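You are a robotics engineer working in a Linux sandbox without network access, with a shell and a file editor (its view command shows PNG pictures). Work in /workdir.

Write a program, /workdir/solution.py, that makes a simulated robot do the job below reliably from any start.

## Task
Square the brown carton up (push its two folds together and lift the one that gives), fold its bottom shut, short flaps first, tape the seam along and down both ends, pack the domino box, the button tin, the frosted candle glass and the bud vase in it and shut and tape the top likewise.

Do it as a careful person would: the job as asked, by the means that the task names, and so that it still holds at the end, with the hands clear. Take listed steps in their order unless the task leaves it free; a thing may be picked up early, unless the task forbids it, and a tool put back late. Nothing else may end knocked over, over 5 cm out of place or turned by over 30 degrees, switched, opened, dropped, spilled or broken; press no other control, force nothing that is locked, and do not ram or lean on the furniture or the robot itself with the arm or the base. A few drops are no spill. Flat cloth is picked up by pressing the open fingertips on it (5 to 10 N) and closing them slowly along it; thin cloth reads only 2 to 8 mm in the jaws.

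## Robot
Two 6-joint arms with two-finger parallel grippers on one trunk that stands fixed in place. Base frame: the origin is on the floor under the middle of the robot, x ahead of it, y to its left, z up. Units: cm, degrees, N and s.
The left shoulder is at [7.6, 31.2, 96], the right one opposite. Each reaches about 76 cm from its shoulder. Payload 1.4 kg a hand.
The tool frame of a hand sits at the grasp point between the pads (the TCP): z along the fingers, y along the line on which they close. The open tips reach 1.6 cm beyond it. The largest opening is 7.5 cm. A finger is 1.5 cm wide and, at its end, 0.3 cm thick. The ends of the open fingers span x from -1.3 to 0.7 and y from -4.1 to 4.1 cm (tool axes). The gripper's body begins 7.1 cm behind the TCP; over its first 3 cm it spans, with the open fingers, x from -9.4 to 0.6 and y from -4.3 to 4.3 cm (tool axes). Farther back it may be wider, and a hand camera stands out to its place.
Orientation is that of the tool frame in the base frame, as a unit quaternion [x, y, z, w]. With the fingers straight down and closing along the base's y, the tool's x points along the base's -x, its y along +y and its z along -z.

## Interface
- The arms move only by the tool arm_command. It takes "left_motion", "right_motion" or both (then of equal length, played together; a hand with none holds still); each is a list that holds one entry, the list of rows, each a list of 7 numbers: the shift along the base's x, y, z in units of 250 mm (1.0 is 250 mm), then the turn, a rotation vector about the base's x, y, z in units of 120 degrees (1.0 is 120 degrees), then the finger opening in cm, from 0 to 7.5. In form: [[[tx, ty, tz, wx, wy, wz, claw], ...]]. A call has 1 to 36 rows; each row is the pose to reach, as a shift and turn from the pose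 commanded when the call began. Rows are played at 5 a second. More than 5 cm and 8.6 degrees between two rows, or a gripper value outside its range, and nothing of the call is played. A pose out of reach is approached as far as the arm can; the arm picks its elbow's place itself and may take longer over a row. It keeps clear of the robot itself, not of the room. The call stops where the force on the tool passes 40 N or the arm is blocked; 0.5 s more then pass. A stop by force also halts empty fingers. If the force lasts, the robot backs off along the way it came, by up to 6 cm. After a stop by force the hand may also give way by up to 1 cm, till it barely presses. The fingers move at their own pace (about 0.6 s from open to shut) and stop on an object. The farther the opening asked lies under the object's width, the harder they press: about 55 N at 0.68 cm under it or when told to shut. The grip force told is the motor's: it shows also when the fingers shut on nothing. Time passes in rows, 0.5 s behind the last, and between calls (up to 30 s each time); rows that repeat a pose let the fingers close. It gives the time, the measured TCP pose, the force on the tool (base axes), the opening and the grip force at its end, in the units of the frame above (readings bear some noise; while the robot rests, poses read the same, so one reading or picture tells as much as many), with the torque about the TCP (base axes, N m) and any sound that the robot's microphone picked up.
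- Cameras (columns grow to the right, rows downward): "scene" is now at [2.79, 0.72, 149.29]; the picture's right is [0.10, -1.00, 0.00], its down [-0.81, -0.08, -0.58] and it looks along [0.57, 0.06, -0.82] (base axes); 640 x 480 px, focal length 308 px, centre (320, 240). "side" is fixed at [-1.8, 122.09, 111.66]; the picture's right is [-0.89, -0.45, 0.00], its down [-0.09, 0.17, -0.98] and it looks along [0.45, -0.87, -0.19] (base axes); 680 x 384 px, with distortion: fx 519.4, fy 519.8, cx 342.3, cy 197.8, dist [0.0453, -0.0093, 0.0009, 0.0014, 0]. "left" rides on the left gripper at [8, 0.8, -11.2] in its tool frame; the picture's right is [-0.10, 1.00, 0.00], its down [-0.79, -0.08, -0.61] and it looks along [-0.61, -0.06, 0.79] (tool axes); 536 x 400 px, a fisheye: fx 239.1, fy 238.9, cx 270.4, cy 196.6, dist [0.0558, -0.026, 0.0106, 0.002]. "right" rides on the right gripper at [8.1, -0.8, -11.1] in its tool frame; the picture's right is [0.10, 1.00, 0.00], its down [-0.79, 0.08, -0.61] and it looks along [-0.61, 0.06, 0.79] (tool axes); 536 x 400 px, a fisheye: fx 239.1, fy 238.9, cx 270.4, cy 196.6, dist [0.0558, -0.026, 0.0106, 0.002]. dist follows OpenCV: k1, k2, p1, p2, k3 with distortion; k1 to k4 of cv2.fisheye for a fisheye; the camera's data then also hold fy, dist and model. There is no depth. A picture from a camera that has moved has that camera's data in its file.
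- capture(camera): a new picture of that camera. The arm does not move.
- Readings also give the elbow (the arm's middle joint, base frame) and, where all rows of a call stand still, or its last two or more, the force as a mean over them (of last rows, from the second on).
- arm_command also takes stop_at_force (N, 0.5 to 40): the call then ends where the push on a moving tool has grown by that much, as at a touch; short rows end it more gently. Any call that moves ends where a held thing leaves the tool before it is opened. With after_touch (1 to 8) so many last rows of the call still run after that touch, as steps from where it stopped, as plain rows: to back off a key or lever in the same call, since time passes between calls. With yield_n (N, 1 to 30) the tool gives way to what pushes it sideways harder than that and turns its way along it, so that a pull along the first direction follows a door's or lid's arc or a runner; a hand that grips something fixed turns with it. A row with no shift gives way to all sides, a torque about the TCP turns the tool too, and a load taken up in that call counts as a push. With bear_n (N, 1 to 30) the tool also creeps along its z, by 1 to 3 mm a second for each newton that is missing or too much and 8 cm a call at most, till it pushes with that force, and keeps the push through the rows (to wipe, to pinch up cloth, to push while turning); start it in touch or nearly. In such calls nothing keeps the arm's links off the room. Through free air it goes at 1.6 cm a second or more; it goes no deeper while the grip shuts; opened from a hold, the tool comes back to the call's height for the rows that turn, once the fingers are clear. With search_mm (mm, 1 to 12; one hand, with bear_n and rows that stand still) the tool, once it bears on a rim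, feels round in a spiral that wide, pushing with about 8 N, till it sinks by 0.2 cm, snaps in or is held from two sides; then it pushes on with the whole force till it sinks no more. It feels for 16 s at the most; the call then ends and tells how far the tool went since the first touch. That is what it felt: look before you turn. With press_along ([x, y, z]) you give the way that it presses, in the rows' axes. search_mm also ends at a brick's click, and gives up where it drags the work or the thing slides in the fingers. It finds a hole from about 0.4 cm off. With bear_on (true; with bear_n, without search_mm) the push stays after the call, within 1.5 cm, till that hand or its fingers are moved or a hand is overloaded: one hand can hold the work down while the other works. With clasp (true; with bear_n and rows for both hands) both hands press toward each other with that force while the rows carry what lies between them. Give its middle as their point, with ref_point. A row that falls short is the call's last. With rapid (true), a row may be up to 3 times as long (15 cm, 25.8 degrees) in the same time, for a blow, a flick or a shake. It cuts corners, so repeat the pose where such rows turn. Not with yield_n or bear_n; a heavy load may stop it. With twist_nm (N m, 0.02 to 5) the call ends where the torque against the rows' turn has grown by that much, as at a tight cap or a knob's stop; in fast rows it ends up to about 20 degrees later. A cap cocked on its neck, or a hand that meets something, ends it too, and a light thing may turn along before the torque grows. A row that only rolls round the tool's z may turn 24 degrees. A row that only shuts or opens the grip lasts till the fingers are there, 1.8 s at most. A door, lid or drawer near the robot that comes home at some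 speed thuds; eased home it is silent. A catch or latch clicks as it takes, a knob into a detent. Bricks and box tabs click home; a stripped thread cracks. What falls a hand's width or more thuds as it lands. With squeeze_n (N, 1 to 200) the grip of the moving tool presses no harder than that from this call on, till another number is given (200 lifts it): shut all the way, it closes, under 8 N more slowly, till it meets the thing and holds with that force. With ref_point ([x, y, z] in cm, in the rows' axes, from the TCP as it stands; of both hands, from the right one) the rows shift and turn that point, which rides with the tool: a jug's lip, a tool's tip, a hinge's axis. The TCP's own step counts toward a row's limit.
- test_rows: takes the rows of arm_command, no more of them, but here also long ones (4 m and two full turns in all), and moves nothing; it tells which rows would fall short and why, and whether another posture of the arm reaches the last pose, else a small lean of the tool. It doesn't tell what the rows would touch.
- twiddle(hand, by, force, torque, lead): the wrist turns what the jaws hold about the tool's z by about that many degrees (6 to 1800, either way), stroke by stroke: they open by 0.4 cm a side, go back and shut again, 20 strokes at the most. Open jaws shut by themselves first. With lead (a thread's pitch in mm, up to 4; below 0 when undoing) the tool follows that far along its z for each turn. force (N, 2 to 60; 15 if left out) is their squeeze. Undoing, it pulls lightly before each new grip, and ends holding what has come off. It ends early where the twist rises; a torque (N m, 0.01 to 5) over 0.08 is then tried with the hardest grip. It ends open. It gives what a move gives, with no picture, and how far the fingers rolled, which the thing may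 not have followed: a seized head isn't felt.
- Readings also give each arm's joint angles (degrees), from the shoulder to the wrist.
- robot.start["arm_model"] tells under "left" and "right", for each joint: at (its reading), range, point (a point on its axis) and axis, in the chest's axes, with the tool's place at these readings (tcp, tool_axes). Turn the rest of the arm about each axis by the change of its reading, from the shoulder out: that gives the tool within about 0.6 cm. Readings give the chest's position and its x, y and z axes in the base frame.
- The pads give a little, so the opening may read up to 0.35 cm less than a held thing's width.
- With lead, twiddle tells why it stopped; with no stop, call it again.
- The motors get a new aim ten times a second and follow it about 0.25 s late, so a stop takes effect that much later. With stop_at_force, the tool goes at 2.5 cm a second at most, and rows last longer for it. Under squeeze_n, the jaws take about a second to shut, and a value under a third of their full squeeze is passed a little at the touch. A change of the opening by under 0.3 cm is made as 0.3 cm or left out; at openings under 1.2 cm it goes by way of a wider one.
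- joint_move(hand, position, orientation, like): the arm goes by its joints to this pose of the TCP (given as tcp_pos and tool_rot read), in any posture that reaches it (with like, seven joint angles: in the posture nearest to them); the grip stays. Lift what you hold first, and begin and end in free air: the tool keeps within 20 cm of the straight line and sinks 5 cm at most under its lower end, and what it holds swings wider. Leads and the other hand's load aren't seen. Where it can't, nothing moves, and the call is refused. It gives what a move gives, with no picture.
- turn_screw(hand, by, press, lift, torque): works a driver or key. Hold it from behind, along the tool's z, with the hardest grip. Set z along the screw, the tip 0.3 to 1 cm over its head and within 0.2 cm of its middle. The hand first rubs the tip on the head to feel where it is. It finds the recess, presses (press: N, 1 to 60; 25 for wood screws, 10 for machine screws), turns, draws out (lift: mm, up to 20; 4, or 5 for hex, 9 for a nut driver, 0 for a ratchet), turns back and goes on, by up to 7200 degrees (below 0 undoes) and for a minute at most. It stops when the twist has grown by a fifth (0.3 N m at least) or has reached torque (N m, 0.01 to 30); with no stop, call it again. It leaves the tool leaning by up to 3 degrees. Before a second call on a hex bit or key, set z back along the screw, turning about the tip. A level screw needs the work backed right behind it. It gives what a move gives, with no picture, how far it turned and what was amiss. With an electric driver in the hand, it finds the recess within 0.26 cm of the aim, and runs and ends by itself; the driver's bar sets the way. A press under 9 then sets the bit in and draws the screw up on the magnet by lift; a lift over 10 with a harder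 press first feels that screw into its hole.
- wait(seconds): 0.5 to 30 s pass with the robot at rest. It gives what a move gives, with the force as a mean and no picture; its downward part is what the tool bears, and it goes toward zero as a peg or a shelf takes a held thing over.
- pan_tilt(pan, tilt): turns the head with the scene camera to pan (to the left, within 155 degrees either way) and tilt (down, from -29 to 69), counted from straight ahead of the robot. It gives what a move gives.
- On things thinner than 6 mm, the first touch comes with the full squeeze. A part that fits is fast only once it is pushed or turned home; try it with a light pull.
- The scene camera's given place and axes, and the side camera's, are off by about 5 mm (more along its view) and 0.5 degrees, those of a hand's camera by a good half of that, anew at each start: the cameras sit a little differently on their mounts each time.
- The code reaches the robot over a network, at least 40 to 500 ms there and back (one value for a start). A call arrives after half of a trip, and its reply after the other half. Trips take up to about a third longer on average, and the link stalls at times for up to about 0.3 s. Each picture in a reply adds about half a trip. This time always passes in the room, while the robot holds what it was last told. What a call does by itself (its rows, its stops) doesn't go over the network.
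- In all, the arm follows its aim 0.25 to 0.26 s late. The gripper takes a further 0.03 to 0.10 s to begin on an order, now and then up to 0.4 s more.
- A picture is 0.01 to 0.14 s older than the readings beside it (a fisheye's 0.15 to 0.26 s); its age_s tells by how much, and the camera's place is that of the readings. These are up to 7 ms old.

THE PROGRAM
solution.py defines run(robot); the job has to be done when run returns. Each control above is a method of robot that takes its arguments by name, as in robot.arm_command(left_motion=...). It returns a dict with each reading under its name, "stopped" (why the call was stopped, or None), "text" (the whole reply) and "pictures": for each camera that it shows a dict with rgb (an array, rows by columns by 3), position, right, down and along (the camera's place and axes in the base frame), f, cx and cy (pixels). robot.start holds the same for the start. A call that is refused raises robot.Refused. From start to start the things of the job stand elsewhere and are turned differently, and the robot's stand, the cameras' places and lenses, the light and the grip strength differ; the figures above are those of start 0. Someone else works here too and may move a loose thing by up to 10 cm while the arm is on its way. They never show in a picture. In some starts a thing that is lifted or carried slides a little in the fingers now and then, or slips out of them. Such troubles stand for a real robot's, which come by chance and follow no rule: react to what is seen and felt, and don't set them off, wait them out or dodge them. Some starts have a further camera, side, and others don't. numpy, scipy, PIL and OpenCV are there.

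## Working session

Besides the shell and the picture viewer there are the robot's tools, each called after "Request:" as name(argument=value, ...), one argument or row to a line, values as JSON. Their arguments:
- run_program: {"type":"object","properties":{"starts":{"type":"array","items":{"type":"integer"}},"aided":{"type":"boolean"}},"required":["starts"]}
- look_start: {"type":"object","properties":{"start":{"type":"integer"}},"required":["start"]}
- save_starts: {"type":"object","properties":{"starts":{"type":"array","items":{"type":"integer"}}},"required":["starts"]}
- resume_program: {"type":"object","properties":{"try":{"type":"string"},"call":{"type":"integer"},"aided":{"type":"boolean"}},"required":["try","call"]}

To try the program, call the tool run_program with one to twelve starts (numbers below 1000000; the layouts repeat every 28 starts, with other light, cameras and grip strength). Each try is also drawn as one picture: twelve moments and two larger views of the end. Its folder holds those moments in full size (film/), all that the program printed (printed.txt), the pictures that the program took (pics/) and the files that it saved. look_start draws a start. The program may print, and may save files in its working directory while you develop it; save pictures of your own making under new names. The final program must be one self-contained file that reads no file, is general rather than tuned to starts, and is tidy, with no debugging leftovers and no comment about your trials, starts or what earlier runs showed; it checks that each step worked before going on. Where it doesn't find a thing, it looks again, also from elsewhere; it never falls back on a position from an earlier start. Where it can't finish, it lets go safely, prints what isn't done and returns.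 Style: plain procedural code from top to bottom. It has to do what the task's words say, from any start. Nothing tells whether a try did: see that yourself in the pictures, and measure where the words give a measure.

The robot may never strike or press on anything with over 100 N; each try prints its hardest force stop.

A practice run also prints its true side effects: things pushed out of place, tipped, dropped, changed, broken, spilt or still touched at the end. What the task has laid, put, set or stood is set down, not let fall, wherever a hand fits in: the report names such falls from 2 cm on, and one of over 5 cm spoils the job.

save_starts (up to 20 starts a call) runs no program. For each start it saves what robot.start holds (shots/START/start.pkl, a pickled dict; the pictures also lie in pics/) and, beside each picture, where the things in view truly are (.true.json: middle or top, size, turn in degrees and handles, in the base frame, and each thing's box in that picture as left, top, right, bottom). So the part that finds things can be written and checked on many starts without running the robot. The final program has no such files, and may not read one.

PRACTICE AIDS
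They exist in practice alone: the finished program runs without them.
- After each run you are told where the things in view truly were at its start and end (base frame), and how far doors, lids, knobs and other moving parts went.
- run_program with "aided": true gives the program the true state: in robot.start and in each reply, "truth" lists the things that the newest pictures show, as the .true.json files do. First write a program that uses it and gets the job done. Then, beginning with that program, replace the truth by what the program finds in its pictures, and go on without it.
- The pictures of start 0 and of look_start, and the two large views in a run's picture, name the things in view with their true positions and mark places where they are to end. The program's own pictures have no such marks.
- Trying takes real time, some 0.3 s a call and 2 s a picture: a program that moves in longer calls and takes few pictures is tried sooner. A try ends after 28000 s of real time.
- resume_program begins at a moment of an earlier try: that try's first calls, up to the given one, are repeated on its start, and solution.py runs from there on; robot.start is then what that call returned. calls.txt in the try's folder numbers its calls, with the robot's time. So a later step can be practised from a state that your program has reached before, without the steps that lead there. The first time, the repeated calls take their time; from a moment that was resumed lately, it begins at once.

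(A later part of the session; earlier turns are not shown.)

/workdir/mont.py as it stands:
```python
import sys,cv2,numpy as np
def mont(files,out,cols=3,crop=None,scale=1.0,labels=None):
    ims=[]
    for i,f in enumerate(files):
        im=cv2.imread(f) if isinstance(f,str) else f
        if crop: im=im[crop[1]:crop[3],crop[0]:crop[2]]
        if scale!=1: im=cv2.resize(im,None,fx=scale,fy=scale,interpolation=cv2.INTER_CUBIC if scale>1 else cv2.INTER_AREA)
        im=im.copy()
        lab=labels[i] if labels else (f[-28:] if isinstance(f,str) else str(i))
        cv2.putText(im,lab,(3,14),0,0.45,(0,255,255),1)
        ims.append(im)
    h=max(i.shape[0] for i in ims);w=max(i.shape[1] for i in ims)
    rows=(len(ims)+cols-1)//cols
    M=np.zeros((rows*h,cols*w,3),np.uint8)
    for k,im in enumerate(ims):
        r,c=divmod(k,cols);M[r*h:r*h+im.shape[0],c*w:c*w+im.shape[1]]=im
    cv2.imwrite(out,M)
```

```bash
cd /workdir; cat src/40_carton.py src/50_things.py; cat dev/hooks.py; cat dev/main.py; cat build.py
```

```text
# ---------------------------------------------------------------- making up the carton

def drag(middle, to, spin):
    """Presses on the flat carton with both hands and slides it over the table."""
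    def spot(hand, f):
        return middle + f * (to - middle) + rot(Z, (f - 0.5) * spin) @ Y * 10 * SIDE[hand]

    def hand_at(hand, f, up=0.0, down=0.0, pull=0.0):
        push = pull * unit(spot(hand, 1) - spot(hand, 0)) - down * Z
        return tips_at(hand, spot(hand, f) + (1.0 + up) * Z, leaning(rot(Z, -30 * SIDE[hand]) @ X, 22), 0, push)
    move(**{hand: swing(hand, hand_at(hand, 0, up=16)) for hand in SIDE})
    move(**{hand: hand_at(hand, 0, up=2.5) for hand in SIDE})
    move(**{hand: hand_at(hand, 0, down=6) for hand in SIDE}, speed=4)
    move(**{hand: [hand_at(hand, f, down=6, pull=5.5) for f in (0, 0.25, 0.5, 0.75, 1)] for hand in SIDE}, speed=7)
    move(**{hand: [hand_at(hand, 1, down=4), hand_at(hand, 1, up=2), hand_at(hand, 1, up=16)] for hand in SIDE}, speed=15)


def square_up(middle, A, widths):
    """Pushes the two folds together, lifts the right one, and bends the walls on so that they stay open.

    The lower finger of each hand rests on the table, so the opening sets the height at which the upper one meets
    its fold. Tells whether the carton gave."""
    along = A[:, 1]
    R = {hand: A @ rot(X, -28 * SIDE[hand]) @ DOWN for hand in SIDE}
    width = dict(zip(SIDE, widths))

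    def before(hand, up):
        return tips_at(hand, middle + SIDE[hand] * (20.5 + 0.44 * width[hand]) * along + up * Z, R[hand], width[hand])

    def pushing(hand, p, push):
        return (*loaded(hand, p, R[hand], push), width[hand])

    def slide(angle):
        return -along * np.interp(angle, (20, 80), (0, 9))

    def arc(angle):
        return right + slide(angle) + 15 * (along * (1 - cos(angle)) + Z * sin(angle))

    def squeeze(*steps):
        move(left=[pushing('left', left + slide(angle), -force * along - 3 * Z) for angle, force in steps],
             right=[pushing('right', arc(angle), force * unit(left + slide(angle) - arc(angle))) for angle, force in steps],
             speed=7)
        return np.linalg.norm(tips('left') - tips('right'))
    move(**{hand: swing(hand, before(hand, 17)) for hand in SIDE})
    move(**{hand: before(hand, 2.4) for hand in SIDE})
    move(**{hand: before(hand, -0.4) for hand in SIDE}, speed=3)
    left, right = (pose(hand)[0] - SIDE[hand] * 2.0 * along for hand in SIDE)
    move(left=pushing('left', left, -9 * along - 3 * Z), right=pushing('right', right, 9 * along - 3 * Z), speed=5)
    span = np.linalg.norm(tips('left') - tips('right'))
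    after = squeeze((2, 16), (5, 24), (12, 24), (22, 15), (32, 10), (44, 7), (56, 6)); angles(); print('span', span, after)
    if after > span - 2.2:
        squeeze((30, 8), (10, 8), (0, 8), (0, 0))
        move(**{hand: [before(hand, 0.5), before(hand, 17)] for hand in SIDE}, speed=10)
        return False
    squeeze((70, 4), (80, 4)); angles()
    move(right=pushing('right', arc(88), 2 * along - 11 * Z), speed=8)
    p = pose('left')[0]
    move(left=[(p + A @ by, R['left'], width['left']) for by in (vec(0, 2, 1), vec(0, 4, 12), vec(-6, 12, 20))], speed=12)
    steps = ((96, 2, 17), (106, 1, 15), (118, 0, 9), (130, 0, 6), (137, 0, 5))
    move(right=[pushing('right', arc(angle), force * along - down * Z) for angle, force, down in steps], speed=6); angles()
    steps = ((120, 0.5), (105, 0.5), (90, 0.5), (75, 0.5), (60, 7))
    move(right=[pushing('right', arc(angle) + up * Z, 0 * Z) for angle, up in steps], speed=8); angles()
    return True


def flap_grip(root, A, slope, lean):
    """The right hand's pose on the flap that points to the robot from root and rises by slope."""
    d = A @ rot(Y, slope) @ X
    return root - 5.0 * d, frame(d * cos(lean) + A[:, 1] * sin(lean), d)


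def stand_up(root, A, to):
    """Pinches the upper bottom flap of the lying carton and stands it bottom up. The hand keeps its hold."""
    p, R = flap_grip(root, A, 42, 45)

    def under(back, up):
        return root + A @ vec(-back, 0, up) - 1.6 * R[:, 2] + 3.75 * A @ rot(Y, 42) @ Z, R, 7.5
    move(right=swing('right', under(10.5, 6)))
    move(right=[under(10, -2), under(6.5, -1.8), (p + 0.5 * Z, R, 7.5)], speed=7); angles()
    grip('right', 0); angles()
    end = vec(*to[:2], TABLE + 17.7) + 7.67 * X
    move(right=[(*flap_grip(root + 5 * Z, A, 65, 45), 0), (*flap_grip(end + vec(-8, 0, 6), np.eye(3), 90, 45), 0),
                (*flap_grip(end + vec(-1, 0, 3), np.eye(3), 95, 45), 0)], speed=8, turn=30); angles()
    move(right=[(*flap_grip(end + by, np.eye(3), slope, 45), 0) for by, slope in ((vec(-1, 0, 1), 95), (-0.3 * Z, 92))], speed=4); angles()


# ---------------------------------------------------------------- folding flaps

def hinge(mid, A, side):
    """The middle of an upper flap's crease, and the way out from it."""
    return mid + A @ (side * vec(7.67, 11.17, 0)) + Z * (5.1 if side[0] else 4.7), A @ side


def astride(hand, root, out, toward, lean, width, up=5.0, roll=0.0, push=(0, 0, 0)):
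    """The pose with a finger on either side of a standing flap, rolled inward about its crease."""
    Q = rot(np.cross(out, Z), roll)
    return tips_at(hand, root + up * Q[:, 2], Q @ leaning(toward, lean), width, push)


def facing(hand, root, out, inward, up, lean, sideways=0.0, down=0.0, width=4.0):
    """The pose of a hand that comes from outside a wall, with its fingertips so far inward and up from the crease."""
    return tips_at(hand, root - inward * out + up * Z, leaning(-out, lean), width, -sideways * out - down * Z)


def on_flap(hand, root, out, angle, lean, force, width=4.0):
    """The pose with the fingertips on a flap that is folded in by angle."""
    c, s = cos(angle), sin(angle)
    return facing(hand, root, out, 5.5 * s - 0.5 * c, 5.5 * c + 0.5 * s, lean, force * c, force * s, width)


def fold_first(mid):
    """With the right hand still on the far flap: sets the walls square, and folds the left flap, which keeps them so."""
    root, out = hinge(mid, np.eye(3), Y)
    flap = ('left', root + 1.5 * X, out, X, 44)
    ajar = ('left', root + 1.5 * X + 2 * out, out, X, 44, 7.5)
    move(left=swing('left', astride(*ajar, up=12)))
    move(left=astride(*ajar), speed=10)
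    move(left=[astride(*flap, 4), astride(*flap, 2)], speed=4)
    grip('left', 0, 40); angles()
    move(left=[astride(*flap, 0, roll=roll) for roll in (13, 26, 38, 48)], speed=6, turn=25); angles()
    move(left=[astride(*flap, 0, roll=22), astride(*flap, 4, roll=20), astride(*flap, 4, up=12, roll=10)], speed=8); angles()
    move(left=[facing('left', root + 3.5 * X, out, 0, 11, 45, width=0), facing('left', root + 3.5 * X, out, 0.7, 6, 45, width=0)])
    move(left=facing('left', root + 6.8 * X, out, 1.0, 5.8, 45, width=0), speed=5); angles()
    steps = ((30, 45, 2, 6.7), (45, 45, 3, 6.4), (60, 42, 4, 5.8), (75, 40, 4, 5), (92, 38, 4, 4), (110, 33, 4, 3))
    for angle, lean, force, far in steps:
        move(left=on_flap('left', root + far * X, out, angle, lean, force, 0), speed=5); angles()
    move(left=[on_flap('left', root + 3 * X, out, 60, 40, 0, 0), facing('left', root, out, -3, 10, 45)], speed=12); angles()


def backstop(hand, root, out):
    """Poses that back a wall from outside: above it, beside it, and on it with a given force."""
    def on(force):
        return facing(hand, root, out, -0.5, -1.2, 42, force, width=6)
    return facing(hand, root, out, -4.5, 11, 42, width=6), facing(hand, root, out, -3, -1.2, 42, width=6), on


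def fold(hand, root, out, back):
    """Pushes a flap over with one hand while the other keeps the carton from sliding."""
    other, (above, beside, on) = OTHER[hand], back
    move(**{hand: swing(hand, facing(hand, root, out, -6, 11, 25)), other: swing(other, above)})
    move(**{hand: facing(hand, root, out, -5.5, 5.4, 20), other: beside})
    steps = ((-2.2, 5, 18, 1, 0), (-1, 5, 18, 5, 1), (0.5, 5, 18, 7, 2), (2, 5, 20, 7, 3), (3.5, 4, 28, 6, 5),
             (4.8, 2.5, 35, 3, 7), (5.3, 0.3, 38, 0, 8))
    for step in steps:
        move(**{hand: facing(hand, root, out, *step), other: on(max(0.5, step[3] - 1))}, speed=5); angles()
    move(**{hand: [on_flap(hand, root, out, 50, 45, 0), facing(hand, root, out, -2, 11, 45)], other: [beside, above]}, speed=12)
    angles()


def crease_down(mid, A, left_too):
    """Bends the short flaps far down, so that they stay nearly level."""
    flaps = {hand: (hand, *hinge(mid, A, SIDE[hand] * Y)) for hand in SIDE}
    move(**{hand: swing(hand, facing(*flaps[hand], 1, 10, 40)) for hand in SIDE})
    steps = ((35, 42, 0), (60, 40, 1), (80, 38, 3), (97, 36, 4), (115, 30, 4), (135, 22, 4), (152, 15, 4))
    move(right=[on_flap(*flaps['right'], *step) for step in steps],
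         left=[on_flap(*flaps['left'], *step) for step in (steps if left_too else steps[:4])], speed=6); angles()
    steps = ((110, 30, 0), (80, 36, 0), (40, 40, 0))
    move(right=[on_flap(*flaps['right'], *step) for step in steps] + [facing(*flaps['right'], -4, 12, 40)],
         left=[on_flap(*flaps['left'], *step) for step in (steps if left_too else steps[1:2] + steps[1:])] + [facing(*flaps['left'], -4, 12, 40)], speed=12); angles()


def turn_carton(mid, A, to, B):
    """Pinches the far long flap with the left hand, and slides and turns the carton over the table."""
    def pinch(f, width, up=5.0):
        Q = turned(f * rotvec(B @ A.T)) @ A
        root, out = hinge(mid + f * (to - mid), Q, X)
        return astride('left', root + 6.5 * Q[:, 1], out, -Q[:, 1], 48, width, up)
    move(left=swing('left', pinch(0, 7, 11)))
    move(left=pinch(0, 7, 4), speed=8)
    grip('left', 0, 40); angles()
    move(left=[pinch(f, 0, 4.2) for f in (0.25, 0.5, 0.75, 1)], speed=8, turn=25); angles()
    grip('left', 5); angles()
    move(left=pinch(1, 5, 12), speed=10)


def hold_short(mid, A):
    """Poses for the left hand astride its long flap: the inner finger keeps the near short flap down,
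    and the outer one backs the wall."""
    root, out = hinge(mid, A, X)

    def at(gap, up, push=(0, 0, 0)):
        return astride('left', root + 7.2 * A[:, 1] + (gap - 2.3) * out, out, -A[:, 1], 50, 5, up, push=push)
    return at(2.0, 11), at(1.5, 3), lambda force: at(0, -0.5, -force * out - 8 * Z)


# ---------------------------------------------------------------- the things to pack

# size; the hand that packs it; its grip (height, way beyond the middle, lean, width); its place (across, along)
THINGS = {
    'domino box': dict(size=(11.0, 5.0, 3.4), hand='left', height=2.6, beyond=4.0, lean=35, width=5.0, place=(3.5, -0.9)),
    'button tin': dict(size=(8.5, 5.2, 3.4), hand='left', height=2.6, beyond=2.7, lean=35, width=5.2, place=(-3.4, -2.2)),
    'frosted candle glass': dict(size=(5.4, 5.4, 6.4), hand='right', height=4.6, beyond=0.0, lean=38, width=5.4, place=(-3.2, 6.6)),
    'bud vase': dict(size=(4.8, 4.8, 7.2), hand='right', height=6.3, beyond=-0.3, lean=40, width=2.7, place=(3.4, 8.4)),
}
WORLD = {}      # what has been found: for each thing its middle on the table and its turn
CARRY = 98.0


def is_round(name):
    return THINGS[name]['size'][0] == THINGS[name]['size'][1]


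def grasp_pose(name, place, hold):
    """The hand's pose for a hold (way round, skew, lean, way beyond the middle) of a thing at a place."""
    (middle, turn), (way, skew, lean, beyond) = place, hold
    along = rot(Z, turn + way) @ X
    return vec(*middle[:2], TABLE + THINGS[name]['height']) + beyond * along, leaning(rot(Z, skew) @ along, lean)


def hover(hand, p, R, width):
    """A pose at carrying height over p, drawn in toward the shoulder as far as the arm's reach asks."""
    p = vec(*p[:2], CARRY)
    inward = unit(vec(6, 30 * SIDE[hand], CARRY) - p)
    for _ in range(20):
        if joints_for(hand, p, R)[0][2] > 40:
            break
        p = p + inward
    return p, reachable(hand, p, R), width


def take(hand, name, hold):
    p, R = grasp_pose(name, WORLD[name], hold)
    over = THINGS[name]['size'][2] - THINGS[name]['height'] + 3.5
    move(**{hand: swing(hand, hover(hand, p, R, 7.5)) + [(p + (over + 2) * Z, R, 7.5), (p + over * Z, R, 7.5)]})
    settle(hand)
    snap(hand)
    move(**{hand: (p, R, 7.5)}, speed=6)
    snap(hand)
    width = grip(hand, 0, 30)
    print('width', width); tell(name)
    move(**{hand: [(p + 4 * Z, R, 0)]}, speed=8)
    move(**{hand: [(p + 9 * Z, reachable(hand, p + 9 * Z, R), 0), hover(hand, p, R, 0)]}, speed=15)
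    return width


def set_down(hand, name, place, hold):
    p, R = grasp_pose(name, place, hold)
    move(**{hand: swing(hand, hover(hand, p, R, 0)) + [(p + 3 * Z, R, 0)]}, speed=15)
    move(**{hand: (p - 0.4 * Z, R, 0)}, speed=4)
    grip(hand, 7.5)
    move(**{hand: [(p + 9 * Z, R, 7.5), hover(hand, p, R, 7.5)]}, speed=15)
    WORLD[name] = place
    snap('scene'); tell(name)


def put_in(name, mid, A, width):
    thing = THINGS[name]
    hand, (across, along) = thing['hand'], thing['place']
    ahead = -SIDE[hand] * A[:, 1]
    slant = rot(A[:, 1], -np.sign(across) * 12)
    R = slant @ leaning(ahead, thing['lean'])
    p = vec(*mid[:2], TABLE + 0.75 + thing['height'] + 0.4) + A @ vec(across - np.sign(across) * 0.3, along, 0) + thing['beyond'] * ahead
    entry = p + ahead * (6.2 - (p - mid) @ ahead) - 0.5 * across * A[:, 0]
    top = vec(*entry[:2], TABLE + 19.5 + thing['height'])
    move(**{hand: swing(hand, (top + 2 * Z, R, 0)) + [(top, R, 0)]}, speed=15)
    settle(hand)
    snap(hand); snap('scene'); angles(); tell(name)
    move(**{hand: [(vec(*entry[:2], TABLE + 13 + thing['height']), R, 0), (entry + 6 * Z - 0.0 * A[:, 0], R, 0), (p + 4 * Z, R, 0)]}, speed=8)
    snap(hand); angles(); tell(name)
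    move(**{hand: (p - 0.5 * Z, R, 0)}, speed=4)
    angles(); tell(name)
    grip(hand, width + 0.9)
    snap(hand); angles(); tell(name)
    move(**{hand: [(p + 3.5 * slant[:, 2], R, width + 0.9), (entry + 7 * Z, R, width + 0.9), (top, R, width + 0.9)]}, speed=8)
    snap('scene'); angles(); tell(name)


# ================================================================ development hooks (not in the final program)
import json, pickle, traceback
np.set_printoptions(suppress=True, linewidth=250, precision=1)
DEV = {'n': 0, 'truth': {}, 'fresh': {}}
_log = open('log.txt', 'w')
_print = print


def print(*a):
    _log.write(' '.join(('%.1f' % x) if isinstance(x, (float, np.floating)) else str(x) for x in a) + '\n')
    _log.flush()


def _note(r):
    if r.get('truth') is not None:
        DEV['fresh'] = {t['name']: t for t in r['truth']}
        DEV['truth'].update(DEV['fresh'])


_STATE = ('AIM', 'SENT', 'HEADING', 'LAG', 'WORLD')
_call = call


def _keep():
    with open('rec.pkl', 'ab') as f:
        pickle.dump({'n': DEV['n'], 'aim': AIM, 'r': {k: v for k, v in LINK['reply'].items() if k != 'pictures'}, 'truth': DEV['truth'], 'fresh': list(DEV['fresh']),
                     'state': {k: globals()[k] for k in _STATE if k in globals()}}, f)


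def call(name, **kw):
    r = _call(name, **kw)
    DEV['n'] += 1
    _note(r)
    if name == 'arm_command':
        s = '#%d t=%.0f' % (DEV['n'], r['time'])
        for h in SIDE:
            if h + '_motion' in kw:
                p, R = pose(h)
                s += ' | %s %s e%s r%s F%s g%.2f' % (h[0].upper(), p, p - AIM[h][0], rotvec(R @ AIM[h][1].T).round(0), felt(h).round(0), opening(h))
        extra = [l[:150] for l in r['text'].split('\n') if not l.startswith(('left_', 'right_', 'time', 'chest', 'head', 'left joints', 'right joints', 'stop'))]
        print(s, (r['stopped'] or '')[:90], extra or '')
    else:
        print('#%d %s %s' % (DEV['n'], name, kw.get('camera', '')))
        _keep()
    return r


_move = move


def move(*a, **kw):
    try:
        return _move(*a, **kw)
    finally:
        _keep()


def mark(tag):
    print('MARK', tag, DEV['n'], 't=%.0f' % LINK['reply']['time'])
    _keep()


def angles(tag=''):
    T = DEV['fresh']
    f = lambda n: '%.0f' % T['brown carton ' + n]['now'] if 'brown carton ' + n in T else '-'
    w = [('%.1f' % (T[n]['now'] if 'back' not in n else 180 - T[n]['now'])) for n in T if 'wall' in n][:1]
    b = true_box()
    print('   ', tag, 'wall', *w, 'bot', *[f(s + ' bottom flap') for s in ('front', 'back', 'left', 'right')], 'top', *[f(s + ' top flap') for s in ('front', 'back', 'left', 'right')],
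          *([b[0], b[1]] if b else []))


def true_box(near=0):
    T = DEV['truth']
    if 'brown carton back wall' not in T or 'brown carton' not in T:
        return None
    a, b = vec(*T['brown carton']['centre']), vec(*T['brown carton back wall']['centre'])
    return (a + b) / 2, near + wrap(bearing(b - a) - near, 180)


def tell(*names):
    for n, t in sorted(DEV['truth'].items()):
        if any(k in n for k in names):
            print('   ', n, *[('%s=%s' % (k[0], t[k])) for k in ('centre', 'yaw', 'tilt', 'now') if k in t])


def snap(camera):
    return call('capture', camera=camera)['pictures'][camera]


def dev_begin(robot):
    begin(robot)
    _note(robot.start)
    if RESUME:
        import base64
        e = pickle.loads(base64.b64decode(RESUME))
        DEV['n'] = e['n']
        DEV['truth'] = {**e['truth'], **DEV['truth']}
        if 'state' in e:
            for k, v in e['state'].items():
                if k in globals():
                    globals()[k].update(v)
        else:
            for h in SIDE:
                AIM[h] = tuple(e['aim'][h]); SENT[h] = AIM[h][:2]
def wall(n): return vec(*DEV['truth']['brown carton' + n]['centre'])
def box(near=0):
    snap('scene')
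    mid, yaw = true_box(near)
    return mid, rot(Z, yaw)
def run(robot):
    dev_begin(robot)
    fold_first(vec(42, -3.5, 86.6))
    grip('right', 4)
    move(right=[shifted('right', vec(0, -5, 6)), (vec(40, -30, 104), leaning(X, 28), 7.5)], speed=12); angles()
    mark('first')
    mid, A = box()
    fold('right', *hinge(mid, A, -Y), backstop('left', *hinge(mid, A, Y)))
    mark('second')
    crease_down(*box(), True)
    mark('creased')
    mid, A = box()
    move(right=swing('right', (vec(34, -30, 104), leaning(X, 20), 7.5)))
    turn_carton(mid, A, vec(43, 2, mid[2]), rot(Z, 78))
    mark('turned')
    mid, A = box(78)
    root, out = hinge(mid, A, -X)
    fold('right', root + 6 * A[:, 1], out, hold_short(mid, A))
    mark('long 1')
    mid, A = box(78)
    fold('left', *hinge(mid, A, X), backstop('right', *hinge(mid, A, -X)))
    box(); mark('long 2')
"""build.py main.py [run call]: solution.py = src + hooks + dev overrides + main; build.py final: src alone."""
import sys, glob, pickle, base64, os
src = ''.join(open(f).read() for f in sorted(glob.glob('/workdir/src/*.py')))
if sys.argv[1] != 'final':
    res = None
    if len(sys.argv) > 2:
        d = [x for x in glob.glob('/workdir/runs/%s*' % sys.argv[2])][0]
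        f = open(d + '/rec.pkl', 'rb'); hit = None
        while True:
            try: e = pickle.load(f)
            except EOFError: break
            if e['n'] == int(sys.argv[3]): hit = e
        assert hit, 'no such call'
        res = base64.b64encode(pickle.dumps({k: hit[k] for k in ('n', 'aim', 'truth', 'state') if k in hit})).decode()
    src += open('/workdir/dev/hooks.py').read() + '\nRESUME = %r\n' % res + ''.join(open(f).read() for f in os.environ.get('EXTRA', '').split()) + open(sys.argv[1]).read()
open('/workdir/solution.py', 'w').write(src)
compile(src, 'solution.py', 'exec')
```

```bash
cd /workdir; cat dev/st4.py dev/gun0.py dev/cam.py; for r in 066 070 075; do echo "#### $r"; sed -n '/^def run/,$p' runs/${r}_*/solution.py; done
```

```text
def corner(hand, at, Q, pitch, gap, push, phi=42, g=6.0):
    """Pose with the outer pad's tip on a long wall, gap from the point at; the other finger lies before the end wall."""
    s = SIDE[hand]
    B = Q @ rot(Y, pitch)
    d, c = B @ rot(Z, -s * phi) @ X, B @ rot(Z, -s * phi) @ Y * s
    R = frame(d, -B[:, 2])
    tip = at + s * gap * Q[:, 1]
    p = tip - 1.6 * d - g / 2 * c
    return (*loaded(hand, p, R, -s * push * Q[:, 1] + 0.1 * push * Z, R.T @ (tip - p)), g)


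def report(tag):
    b = body()
    m = (vec(*b['']) + b[' back wall']) / 2
    y = unit(vec(*b[' back wall']) - b[''])
    x = unit(m - b[' left wall']) if ' left wall' in b else unit(b[' right wall'] - m)
    Q = np.column_stack([x, y, np.cross(x, y)])
    tips = [(Q.T @ (tip_of(h) + s * G['last'][h + '_gripper_width'] / 2 * pose(h)[1][:, 1] - m)).round(1) for h in SIDE for s in (1, -1)]
    print('REP', tag, G['last']['time'], m.round(1), rotvec(Q).round(0), *tips, felt('left').round(0), felt('right').round(0))
    return m, Q


def upright(hinge, yaw, to, to_yaw):
    """Pinches the upper short flap of the carton that stands on its end and sets the carton on its bottom."""
    A = rot(Z, yaw)
    p, R = flap_grip(A, hinge, 8, lean=35)
    back = -7 * R[:, 2]
    move(right=swing('right', p + back + 6 * Z, R, 7.5))
    move(right=[(p + back + 0.5 * Z, R, 7.5), (p + 0.5 * Z, R, 7.5)], speed=8); angles()
    move(right=[(None, None, 0)] * 5, squeeze_n=30); angles()
    B = rot(Z, to_yaw - 90)
    end = vec(*to, 74 + 10.05) + 11.17 * B[:, 0]
    half = rot(Z, (yaw + to_yaw - 90) / 2)
    move(right=(*flap_grip(A, hinge + 5 * Z, 20, lean=35), 0), speed=8, turn=30); print(body())
    move(right=(*flap_grip(half, (hinge + end) / 2 + 10 * Z, 60, lean=35), 0), speed=8, turn=30); print(body())
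    snap('scene')
    move(right=(*flap_grip(B, end + 6 * Z, 95, lean=35), 0), speed=8, turn=30); print(body())
    move(right=(*flap_grip(B, end - 0.7 * Z, 92, lean=35), 0), speed=4); print(body()); angles()
    move(right=[(None, None, 4)] * 3)
    p, R, _ = G['aim']['right']
    move(right=(p + 8 * Z, R, 4), speed=10)
GRIP = vec(-5.3, -1.72, -0.7)
ROLLER = vec(14.1, -5.1, 0)
BACK = rot(Y, -10) @ DOWN @ rot(Z, 180)


def gun_pose(roller, a, theta):
    t = np.radians(theta)
    u = -np.cos(t) * a - np.sin(t) * Z
    v = -np.sin(t) * a + np.cos(t) * Z
    B = np.column_stack([u, v, np.cross(u, v)])
    return roller + B @ (GRIP - ROLLER), B @ BACK


def roller_now():
    p, R = pose('right')
    return p + R @ BACK.T @ (ROLLER - GRIP)


def settle(hand, p, R, g, n=2, speed=6):
    ap, aR = G['aim'][hand][:2]
    for _ in range(n):
        mp, mR = pose(hand)
        ap, aR = ap + 0.9 * (p - mp), Rot.from_rotvec(0.9 * rotvec(R @ mR.T), degrees=True).as_matrix() @ aR
        move(**{hand: (ap, aR, g)}, speed=speed)


def turn_gun():
    t = G['truth']['red tape gun']
    B = rot(Z, t['yaw'])
    p = vec(*t['centre']) + B @ vec(-8.5, -1.72, -0.7)
    move(right=[(p + 12 * Z, B @ DOWN, 6), (p + 2 * Z, B @ DOWN, 6)])
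    move(right=(p - 0.3 * Z, B @ DOWN, 6), speed=4)
    move(right=[(None, None, 0)] * 3)
    p2 = p + vec(1, -8, 0)
    R2 = rot(Z, 48) @ DOWN
    move(right=[(p + 4 * Z, None, 0), (p2 + 4 * Z, R2, 0), (p2 + 0.3 * Z, R2, 0)], speed=8, turn=30)
    move(right=[(None, None, 6)] * 3)
    move(right=(p2 + 12 * Z, R2, 6))
    tell('gun')


def take_gun():
    t = G['truth']['red tape gun']
    B = rot(Z, t['yaw'])
    p = vec(*t['centre']) + B @ GRIP
    move(right=[(p + 12 * Z, rot(Z, -90) @ B @ DOWN, 6), (p + 12 * Z, B @ BACK, 6), (p + 2 * Z, B @ BACK, 6)])
    settle('right', p + 1.5 * Z, B @ BACK, 6, 1)
    ap, aR, _ = G['aim']['right']
    move(right=(ap - 1.7 * Z, aR, 6), speed=3)
    move(right=[(None, None, 0)] * 4)
    tell('gun')
    move(right=(G['aim']['right'][0] + 14 * Z, None, 0), speed=8)
    tell('gun')


WEIGHT = 5.5
COM = BACK.T @ (vec(3.0, -0.5, 0) - GRIP)
AT = BACK.T @ (ROLLER - GRIP)


def gun_aim(roller, a, theta, push=(0, 0, 0)):
    p, R = gun_pose(roller, a, theta)
    up = WEIGHT * Z
    return (*loaded('right', p, R, vec(*push) + up, AT, np.cross(R @ (COM - AT) / 100, up)), 0)


def taper(mid, A):
    a = A[:, 1]
    S = lambda along, up: mid + along * a + up * Z
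    bias = vec(*G.setdefault('mem', {}).get('bias', (0, 0, 0)))
    def go(*steps, speed=5, **how):
        move(right=[gun_aim(S(l, u) + bias, a, th, H * a - V * Z) for l, u, th, H, V in steps], speed=speed, turn=20, **how)
        l, u, th, H, V = steps[-1]
        err = S(l, u) - roller_now()
        bias[:] += 0.7 * A[:, 0] * (err @ A[:, 0])
        G['mem']['bias'] = bias.tolist()
        B = A.T @ pose('right')[1] @ BACK.T
        print('   roller', (A.T @ (roller_now() - mid)).round(1), 'theta', round(np.degrees(np.arctan2(-B[2, 0], -B[1, 0]))), 'lean', round(np.degrees(np.arcsin(B[2, 2]))), 'yaw', round(np.degrees(np.arcsin(B[1, 2])))); angles()
    return go


def project(pic, pts):
    """Pixels at which a picture shows these points."""
    d = np.asarray(pts, float) - pic['position']
    x, y, z = d @ np.asarray(pic['right']), d @ np.asarray(pic['down']), d @ np.asarray(pic['along'])
    if pic.get('model') == 'fisheye':
        r = np.hypot(x, y) + 1e-9
        a = np.arctan2(r, z)
        k = pic['dist']
        s = a * (1 + k[0] * a ** 2 + k[1] * a ** 4 + k[2] * a ** 6 + k[3] * a ** 8) / r
    else:
        s = 1 / np.maximum(z, 1e-3)
    return np.stack([pic['cx'] + pic['f'] * x * s, pic['cy'] + pic.get('fy', pic['f']) * y * s], -1)


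def rays(pic, px):
    px = np.asarray(px, float)
    x, y = (px[..., 0] - pic['cx']) / pic['f'], (px[..., 1] - pic['cy']) / pic.get('fy', pic['f'])
    z = np.ones_like(x)
    if pic.get('model') == 'fisheye':
        r = np.hypot(x, y) + 1e-9
        a, k = r.copy(), pic['dist']
        for _ in range(8):
            a = r / (1 + k[0] * a ** 2 + k[1] * a ** 4 + k[2] * a ** 6 + k[3] * a ** 8)
        x, y, z = x * np.sin(a) / r, y * np.sin(a) / r, np.cos(a)
    d = x[..., None] * pic['right'] + y[..., None] * pic['down'] + z[..., None] * pic['along']
    return d / np.linalg.norm(d, axis=-1, keepdims=True)


def on_level(pic, px, z):
    d = rays(pic, px)
    return pic['position'] + d * ((z - pic['position'][2]) / d[..., 2])[..., None]


def plane_view(pic, origin, u, v, us, vs, image=None):
    """The picture laid on a plane: columns run along u, rows along v."""
    pts = np.asarray(origin, float) + us[None, :, None] * np.asarray(u, float) + vs[:, None, None] * np.asarray(v, float)
    px = project(pic, pts).astype(np.float32)
    return cv2.remap(pic['rgb'] if image is None else image, px[..., 0], px[..., 1], cv2.INTER_LINEAR)
#### 066
def run(robot):
    begin(robot, RESUME)
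    snap('scene')
    mid, A = standing()
    steer_long(mid, A, vec(45, 0, mid[2]), rot(Z, 75))
    snap('scene')
    mid, A = standing()
    hold = lambda z, F, g: press('left', mid, A, Y, (5, 0, z), 45, (0, F), g)
    move(left=swing('left', *hold(16, 0, 6)), right=swing('right', vec(42, -38, 97), DOWN, 6))
    move(left=[hold(9.5, 0, 6), hold(7.5, 12, 6)], speed=6); angles()
    move(left=[hold(6, 18, 4.5), hold(6, 20, 3.5)], speed=6); angles()
    snap('scene')
    turn_gun()
    take_gun()
    snap('scene'); angles()
    mid, A = standing()
    a = A[:, 1]
    S = lambda along, up: mid + along * a + up * Z
    first = gun_aim(S(-17, 6), a, 80)
    move(right=[(G['aim']['right'][0] + 8 * Z, None, 0)] , speed=10)
    move(right=swing('right', *first), speed=12, turn=30)
    snap('scene')
    go = taper(mid, A)
    go((-15, 0.5, 86, 0, 0))
    go((-12.6, 0.5, 86, 7, 0))
    go((-12.6, 5.0, 86, 7, -2))
    go((-12.4, 6.6, 84, 3, -2))
    go((-11.5, 6.9, 80, 2, 1))
    snap('left'); snap('scene')
    go((-10, 6.7, 75, 0, 6))
    go((-2, 6.7, 75, 0, 6))
    snap('left')
    hold = lambda l, z, F, g: press('left', mid, A, Y, (l, 0, z), 45, (0, F), g)
    side = lambda z, F: press('left', mid, A, X, (5.5, -2, z), 45, (0, F), 6)
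    move(left=[hold(5, 6, 0, 3.5), hold(8, 12, 0, 3.5)], speed=8); angles()
    snap('scene')
    move(left=swing('left', *press('left', mid, A, X, (10, -2, 11), 45, (0, 0), 6)))
    move(left=[side(8, 0), side(6, 0), side(6, 20)], speed=6); angles()
    go((9, 6.7, 45, 0, 6))
    snap('left'); snap('scene')
    go((11, 6.7, 40, 0, 6))
    go((12.3, 6.0, 38, -3, 4))
    go((12.6, 4.5, 38, -7, 0))
    go((12.6, 0.5, 38, -7, 0))
    snap('left'); snap('scene')
#### 070
def run(robot):
    begin(robot, RESUME)
    snap('scene')
    mid, A = standing()
    a = A[:, 1]
    bias = np.zeros(3)
    def go(l, u, th, H, V, free='lu', speed=5):
        r = move(right=gun_aim(mid + A @ (vec(0, l, u) + bias), a, th, H * a - V * Z), speed=speed, turn=20)
        at = A.T @ (roller_now() - mid)
        bias[:] += 0.6 * np.clip(vec(0, l, u) - at, -2, 2) * vec(0.7, 'l' in free, 'u' in free)
        B = A.T @ pose('right')[1] @ BACK.T
        print('ROLL', np.round((l, u, th, H, V), 1), '->', at.round(1), 'th', round(np.degrees(np.arctan2(-B[2, 0], -B[1, 0]))), 'b', bias.round(1), [t for t in r['text'].split('\n') if 'heard' in t or 'reach' in t])
        return at
    go(-15, 0.5, 84, 0, 0, '')
    go(-14, 0, 84, 0, 0, '')
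    at = go(-12.6, 0, 84, 8, 0, '')
    u = 0
    while at[2] < 2.2 and u < 8:
        u += 1
        at = go(-12.6, u, 84, 8, 0, '')
    at = go(-12.6, u - 0.5, 84, 2, 0, '')
    while at[2] < 6.0 and u < 12:
        u += 0.8
        at = go(-12.6, u, 83, 2, 0, '')
    for _ in range(5):
        if go(-10, 6.9, 80, 0, 1, 'l')[1] > -10.3: break
    go(-9.6, 6.7, 76, 0, 6, 'l')
    go(-9.3, 6.7, 74, 0, 11, 'l')
    go(-2, 6.7, 70, 0, 11, 'l')
    snap('scene')
    hold = lambda l, z, F, g: press('left', mid, A, Y, (l, 0, z), 45, (0, F), g)
    aside = lambda z, F: press('left', mid, A, X, (5.5, -2, z), 45, (0, F), 6)
    move(left=[hold(5, 6, 0, 3.5), hold(7, 9, 0, 3.5)], speed=8); angles()
    p, R, g = G['aim']['left']
    move(left=[(p + 12 * A[:, 0], R, 6), press('left', mid, A, X, (13, 0, 10), 45, (0, 0), 6)])
    move(left=[aside(8, 0), aside(6, 0), aside(6, 24)], speed=6); angles()
    go(4, 6.7, 52, 0, 11, 'l')
    go(9.5, 6.7, 42, 0, 10, 'l')
    go(10.6, 6.7, 40, 0, 6, 'l')
    for _ in range(5):
        if go(12.8, 6.7, 40, 0, 3, 'l')[1] > 12.5: break
    for _ in range(5):
        if go(12.8, 3.4, 38, 0, 0, 'u')[2] < 4.0: break
    go(12.6, 3.2, 38, -8, 0, 'u')
    for u in (1.5, 0, 0, 0):
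        if go(12.6, u, 38, -8, 0, 'u')[2] < 0.6: break
    for th in (46, 52):
        go(12.6, 0.3, th, -7, 0, '')
    bias[:] = 0
    go(16, 2, 50, 0, 0, '')
    go(18, 12, 60, 0, 0, '')
    q = pose('left')
    move(left=[(q[0], q[1], 6), (q[0] + vec(0, 6, 8), q[1], 6)], speed=8)
    move(right=(G['aim']['right'][0] + vec(10, -25, 0), None, 0), speed=10)
    snap('scene'); angles()
#### 075
def run(robot):
    begin(robot, RESUME)
    snap('scene')
    mid, A = standing()
    p, R = vec(50.7, -49.3, 75.6), rot(Z, 48) @ BACK
    up = WEIGHT * Z
    held = lambda z: (*loaded('right', p + z * Z, R, up, COM), 0)
    move(right=swing('right', *held(14)), speed=15, turn=35)
    move(right=held(3), speed=10)
    move(right=[held(0.5), (p, R, 0)], speed=3)
    move(right=[(None, None, 6)] * 3)
    move(right=(p + 14 * Z, R, 6))
    snap('scene'); tell('gun')
    tip_over(mid, A, (50, -3))
    snap('scene'); angles()
```

```bash
cd /workdir; for r in 081 082 083 084; do echo "#### $r"; sed -n '/^def run/,$p' runs/${r}_*/solution.py; done; cat tl.py; cat lg; tail -30 runs/089_start30/log.txt | cut -c1-400
```

```text
#### 081
def run(robot):
    begin(robot, RESUME)
    snap('scene')
    mid, A = standing()
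    Q = A @ rot(Z, -90)
    hands = lambda at, pitch, gap, push, Q=Q: {h: corner(h, at, Q, pitch, gap, push) for h in SIDE}
    def go(*steps, **how):
        move(**{h: [s[h] for s in steps] for h in SIDE}, **how)
        return report('')
    c = mid - 7.3 * Q[:, 0] + 0.5 * Z
    high = hands(c - 3 * Q[:, 0] + 12 * Z, 45, 11, 0)
    move(**{h: swing(h, *high[h]) for h in SIDE})
    go(hands(c - 3 * Q[:, 0], 15, 10, 0), speed=12)
    go(hands(c + 0.5 * Q[:, 0], 12, 9, 0), hands(c + 0.5 * Q[:, 0], 12, 7.9, 0), hands(c + 0.5 * Q[:, 0], 12, 7.9, 6), speed=4)
    snap('scene')
    end = vec(44.5, -1, 92.7)
    for f, up in ((0.1, 4), (0.3, 7), (0.5, 8), (0.75, 6), (1, 2.5)):
        m, _ = go(hands(c + f * (end - c) + up * Z, 12 + 78 * f, 7.9, 6), speed=8, turn=25)
    snap('scene')
    go(hands(end - 0.5 * Z, 90, 7.9, 6), speed=4)
    go(hands(end, 90, 7.9, 0), hands(end + Z, 90, 10, 0), hands(end + 9 * Z, 70, 14, 0), speed=6)
    snap('scene')
#### 082
def run(robot):
    begin(robot, RESUME)
    snap('scene')
    b = body()
    m = (vec(*b['']) + b[' back wall']) / 2
    y = unit(vec(*b[' back wall']) - b[''])
    yaw = np.degrees(np.arctan2(y[1], y[0])) - 90
    A = rot(Z, yaw)
    move(left=swing('left', vec(30, 32, 100), DOWN, 6))
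    upright(vec(*m[:2], 96.5) - 4.7 * A[:, 0], yaw, (45, -4), 0)
    snap('scene'); angles()
#### 083
def run(robot):
    begin(robot, RESUME)
    snap('scene')
    def where():
        b = body()
        mid = (vec(*b['']) + b[' back wall']) / 2
        x = unit(vec(*b[' back wall']) - b[''])
        return mid, rot(Z, np.degrees(np.arctan2(x[1], x[0])))
    steps = ((-2.2, 5, 18, 2, 0), (-1, 5, 18, 6, 2), (0.5, 5, 18, 8, 3), (2, 5, 20, 8, 4), (3.5, 4, 28, 7, 6), (4.8, 2.5, 35, 4, 8), (5.3, 0.3, 35, 1, 9), (5.0, -1.5, 30, 0, 9))
    for hand, out in (('left', Y), ('right', -Y)):
        mid, A = where()
        fold(hand, mid, A, out, steps, rest=2.5)
        snap('scene')
    mid, A = where()
    hinge = lambda mid, A: mid - 7.67 * A[:, 0] + 5.1 * Z
    grip = lambda mid, A, up: flap_grip(A, hinge(mid, A) + up * Z, 90, lean=35)
    move(left=swing('left', vec(30, 25, 100), DOWN, 6), right=swing('right', *grip(mid, A, 7), 6))
    move(right=(*grip(mid, A, 0), 5), speed=8)
    move(right=[(None, None, 0)] * 4, squeeze_n=30); angles()
    to = vec(45, -1, mid[2])
    move(right=[(*grip(mid + f * (to - mid), rot(Z, 75 * f), 0.3), 0) for f in (0.25, 0.5, 0.75, 1)], speed=8, turn=25); angles()
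    move(right=[(None, None, 4)] * 3)
    move(right=(*grip(to, rot(Z, 75), 7), 4), speed=10)
    snap('scene')
    mid, A = where()
    print(mid, rotvec(A))
    fold('right', mid, A, -X, steps[:-1], rest=2.5)
    snap('scene')
#### 084
def run(robot):
    dev_begin(robot)
    move(right=swing('right', (vec(28, -45, 100), DOWN, 7.5)))
    look()
    hold = (180, 0, 50, -3.5)
    take('left', 'domino box', hold)
    set_down('left', 'domino box', (vec(58, 42), 195), hold)
    look(); mark('staged')
    for name, way in (('domino box', 180), ('button tin', 180)):
        t = THINGS[name]
        w = take('left', name, (way, 0, t['lean'], t['beyond']))
        put_in(name, *box(), w)
        mark(name)
import json,glob,cv2,numpy as np,pickle
exec(open('/workdir/dev/kin.py').read());exec(open('/workdir/dev/cam.py').read())
from mont import mont
np.set_printoptions(suppress=True,linewidth=200,precision=2)
def load(f):
    p=json.load(open(f[:-4]+'.json'))
    p={k:(np.array(v) if isinstance(v,list) else v) for k,v in p.items()}
    p['rgb']=cv2.imread(f)[...,::-1].copy();return p
def pics(run,cam=''):
    return sorted(glob.glob(f'/workdir/runs/{run}*/pics/*{cam}.png'),key=lambda f:int(f.split('/')[-1].split('_')[0]))
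def bgr(a): return np.ascontiguousarray(a[...,::-1])
def gam(a,g=0.6): return (255*(a/255.)**g).astype(np.uint8)
def pin(p,target,fov=30,n=400,up=Z):
    a=unit(np.asarray(target,float)-p['position']);u=unit(np.cross(a,up));v=np.cross(a,u)
    s=np.linspace(-1,1,n)*np.tan(np.radians(fov/2))
    return plane_view(p,p['position']+a,u,v,s,s)
def rec(run):
    f=open(glob.glob(f'/workdir/runs/{run}*/rec.pkl')[0],'rb');o=[]
    while 1:
        try:o.append(pickle.load(f))
        except EOFError: return o
def trace(run,a=0,b=999,names=('left wall',)):
    for e in rec(run):
        if a<=e['n']<=b:
            r=e['r'];T=e['truth'];c=T.get('brown carton',{})
            print(e['n'],r['time'],'L',r['left_tcp_pos'],r['left_force'],'R',r['right_tcp_pos'],r['right_force'],[T.get('brown carton '+n,{}).get('now') for n in names],c.get('centre'),c.get('yaw'),c.get('tilt'))
def truth(s):
    T={}
    for f in glob.glob(f'/workdir/shots/{s}/pics/*.true.json'):
        t=json.load(open(f))
        for e in (t if isinstance(t,list) else t['things']): T[e['name']]=e
    return T
def flat_of(s):
    """middle of the front wall and its yaw"""
    T=truth(s)
    if 'brown carton' in T: return np.array(T['brown carton']['centre']),T['brown carton']['yaw']
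    offs={'front bottom flap':(0,-8.9),'front top flap':(0,8.85),'left wall':(-3.5,0),'back wall':(15,0),'back bottom flap':(15,-8.85),'back top flap':(15,8.9),'left bottom flap':(-3.5,-8.5),'right bottom flap':(18.5,-8.6)}
    a=[(offs[k[13:]],t['centre'][:2]) for k,t in T.items() if k[13:] in offs]
    P=np.array([x[0] for x in a]);Q=np.array([x[1] for x in a])
    p,q=P-P.mean(0),Q-Q.mean(0)
    yaw=np.degrees(np.arctan2((p[:,0]*q[:,1]-p[:,1]*q[:,0]).sum(),(p*q).sum()))
    c=Q.mean(0)-rot(Z,yaw)[:2,:2]@P.mean(0)
    return np.array([*c,74.2]),yaw
#!/bin/bash
# lg RUN[_startS] [from-line-pattern] [width]: compact log
f=$(ls -d /workdir/runs/$1*/ | head -1)log.txt
sed -n "/${2:-.}/,\$p" $f | grep -v ' capture ' | sed -E 's/ +/ /g; s/\[ /[/g; s/\. / /g; s/\.\]/]/g; s/-0([] ])/0\1/g; s/ r\[[^]]*\]//g' | cut -c1-${3:-150}
#52 t=102 | L [ 42.9  14.6 103.4] e[ 0.1  0.2 -0. ] r[ 1. -1. -0.] F[-0. -1. -0.] g5.98 | R [ 40.5 -16.4 103.1] e[ 0.1  0.  -0.2] r[-0.  0. -0.] F[-0. -0.  1.] g3.98  
     wall 87.3 bot -1 -9 43 56 top - - -1 0 [42.  -2.5 86.6] -1.9
MARK second 52 t=102
#53 capture scene
#54 t=103 | L [ 42.1   8.3 102.5] e[-0.3 -0.2  0. ] r[-0. -0. -1.] F[0. 1. 0.] g4.01 | R [ 41.4 -13.4 102.3] e[-0.3  0.3 -0.1] r[-0.  1.  0.] F[ 0. -0.  1.] g3.98  
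#55 t=107 | L [41.9  6.5 88. ] e[ 0.1 -1.8  0.7] r[-4. -1. -0.] F[ 1.  3. -2.] g4.01 | R [ 41.1 -11.6  87.9] e[0.1 1.6 0.5] r[ 4. -0.  1.] F[ 1. -3. -2.] g3.98  
     wall 87.4 bot -1 -9 158 162 top 1 1 -1 - [42.1 -2.7 86.6] -2.2
#56 t=111 | L [ 42.6  13.5 104.2] e[-0.  -0.  -0.2] r[0. 0. 0.] F[-0.  0.  1.] g4.01 | R [ 41.4 -18.8 104.5] e[-0.1 -0.1  0.1] r[ 0.  0. -0.] F[ 0.  0. -1.] g3.98  
     wall 87.4 bot -1 -9 94 95 top 1 1 -1 - [42.1 -2.7 86.6] -2.2
MARK creased 56 t=111
#57 capture scene
#58 t=114 | R [ 34.1 -29.9 103.9] e[ 0.1  0.1 -0.1] r[ 0. -0.  1.] F[-0. -0.  1.] g7.48  
#59 t=116 | L [ 50.2   4.6 103.5] e[ 0.2 -0.  -0.2] r[-0. -1.  0.] F[-1.  1.  1.] g7.00  
#60 t=118 | L [50.   4.5 95.9] e[-0.1 -0.1 -0.8] r[0. 1. 0.] F[-0.  1.  2.] g7.00  
#61 t=120 | L [50.   4.5 95.9] e[-0.  -0.2 -0.8] r[-0.  1.  0.] F[-0.  2.  2.] g0.27  
     wall 87.4 bot -1 0 88 91 top 1 1 -1 - [42.  -2.2 86.7] -4.9
#62 t=126 | L [36.5 11.2 96.4] e[-0.6  0.1 -0.5] r[ 0.  2. -0.] F[ 2.  0. -0.] g0.27  
     wall 87.4 bot -1 -3 83 89 top 1 1 -1 - [41.5  2.5 87.2] 74.5
#63 t=127 | L [36.7 11.5 96.5] e[-0.4  0.4 -0.4] r[1. 1. 0.] F[ 1. -1. -1.] g5.03  
     wall 87.4 bot -1 -5 83 89 top 1 1 -1 - [41.5  2.7 86.6] 76.1
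#64 t=128 | L [ 37.2  11.  104.7] e[ 0.1 -0.1 -0. ] r[-0. -1.  0.] F[-1.  0.  0.] g5.03  
MARK turned 64 t=128
#65 capture scene
#66 t=132 | L [ 35.4  12.  103.9] e[0.1 0.1 0.2] r[ 0. -0.  0.] F[ 0. -0. -1.] g5.03 | R [ 32.2  -9.9 103.8] e[-0.1 -0.2 -0.2] r[-0.  0. -0.] F[ 0. -0.  1.] g3.98  
#67 t=133 | L [34.7 11.8 95. ] e[-0.4  0.3 -0.7] r[1. 2. 0.] F[ 0. -0.  1.] g5.03 | R [32.4 -9.2 98.3] e[-0.  -0.1 -0.2] r[-0.  0. -0.] F[-0. -0.  1.] g3.98  
#68 t=135 | L [33.7 10.9 90.4] e[ 2.1 -1.   2.1] r[-3. -5.  2.] F[-2. -0. -3.] g5.03 | R [33.5 -5.5 98.2] e[ 0.  -0.2 -0.1] r[-0. -0. -0.] F[-0.  0.  0.] g3.98  
     wall 87.3 bot 0 -5 130 85 top 1 0 -1 - [40.7  2.7 86.6] 74.9
#69 t=137 | L [33.4 10.  90.5] e[ 2.  -0.1  1.7] r[-1. -5.  3.] F[-2. -2. -3.] g5.07 | R [33.9 -3.6 98.2] e[-0.7 -1.8 -0.5] r[-4.  2. -1.] F[ 1.  3. -0.] g3.98  
     wall 87.4 bot 11 0 130 85 top 1 1 -1 - [40.8  2.9 86.7] 74.9
#70 t=138 | L [33.4  9.9 90.5] e[2.1 0.9 1.4] r[ 1. -5.  5.] F[-3. -4. -3.] g5.07 | R [34.  -3.2 98.2] e[-1.3 -3.9 -0.6] r[-6.  3. -2.] F[ 2.  5. -2.] g3.98  ['right hand out of reach, approached as far as the arm can: row 2 (row 2: the arm would meet the other arm; short by 0.8 cm and 1.0 degrees)']
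```

```bash
cd /workdir; grep -n -A14 "^def press" dev/st2.py dev/st3.py | cut -d- -f3- | head -40; grep -n -A8 "^def flap_grip" dev/st*.py | head -14; sed -n '/^def run/,$p' runs/074_*/solution.py; ./lg 074 ROLL 170 | grep ROLL | head -40
```

```text
dev/st3.py:3:def press(hand, mid, A, out, tip, lean, push, g):
    """Pose with the fingertips at tip (outward, along the hinge, up; from the box's middle), pushing (inward, down)."""
    out = A @ out
    p = mid + tip[0] * out + tip[1] * np.cross(Z, out) + tip[2] * Z
    return tip_pose(hand, p, leaning(-out, lean), -push[0] * out - push[1] * Z, g)


def on_flap(hand, mid, A, out, a, lean, F, g, s=5.5, along=0.0, drag=2.0):
    far, high = (11.2, 4.7) if abs(out[1]) > 0.5 else (7.7, 5.1)
    c, n = np.cos(np.radians(a)), np.sin(np.radians(a))
    return press(hand, mid, A, out, (far - s * n + 0.5 * c, along, high + s * c + 0.5 * n), lean, (F * c, F * n), g)


def steer(mid, A, to, B, F=5):
    def hands(mid, A, gap, z, F):
dev/st2.py:3:def flap_grip(A, hinge, e, s=5.0, lean=45):
dev/st2.py-4-    d = A @ rot(Y, e) @ X
dev/st2.py-5-    return hinge - s * d, frame(d * np.cos(np.radians(lean)) + A[:, 1] * np.sin(np.radians(lean)), d)
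dev/st2.py-6-
dev/st2.py-7-
dev/st2.py-8-def stand(hinge, yaw, to, to_yaw, depth=17.7, hand='right'):
dev/st2.py-9-    A, B = rot(Z, yaw), rot(Z, to_yaw)
dev/st2.py-10-    e = 42
dev/st2.py-11-    p, R = flap_grip(A, hinge, e)
def run(robot):
    begin(robot, RESUME)
    snap('scene')
    mid, A = standing()
    a = A[:, 1]
    S = lambda l, u, s=0: mid + l * a + u * Z + s * A[:, 0]
    move(left=swing('left', vec(38, 30, 100), DOWN, 6), right=swing('right', *aim2(S(-3, 18), a, 50, 0, (0, 0, 0))))
    snap('scene')
    for V, th, lean, s, l0, l1 in ((12, 55, 0, 1.2, -8, -3.5), (7, 76, 0, 1.2, -1, 3.5), (4, 55, 0, 1.0, 6, 10.5)):
        move(right=aim2(S(l0, 9, s), a, th, lean, (0, 0, 0)), speed=12)
        r0 = move(right=aim2(S(l0, 6.7, s), a, th, lean, -V * Z), speed=6)
        r = move(right=aim2(S(l1, 6.7, s), a, th, lean, -V * Z), speed=5)
        T = {t['name']: t for t in r['truth']}
        at = A.T @ (roller_now() - mid)
        r2 = move(right=aim2(S(l1, 21, s), a, 45, 0, (0, 0, 0)), speed=14)
        print('TRY', V, th, lean, s, at.round(2), 'tilt', T.get('red tape gun', {}).get('tilt'), [T.get('brown carton %s bottom flap' % k, {}).get('now') for k in ('front', 'back')], [[t[7:] for t in x['text'].split('\n') if 'heard' in t] for x in (r0, r, r2)])
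    move(right=(G['aim']['right'][0] + vec(0, -25, 0), None, 0), speed=10)
    snap('scene'); angles()
```

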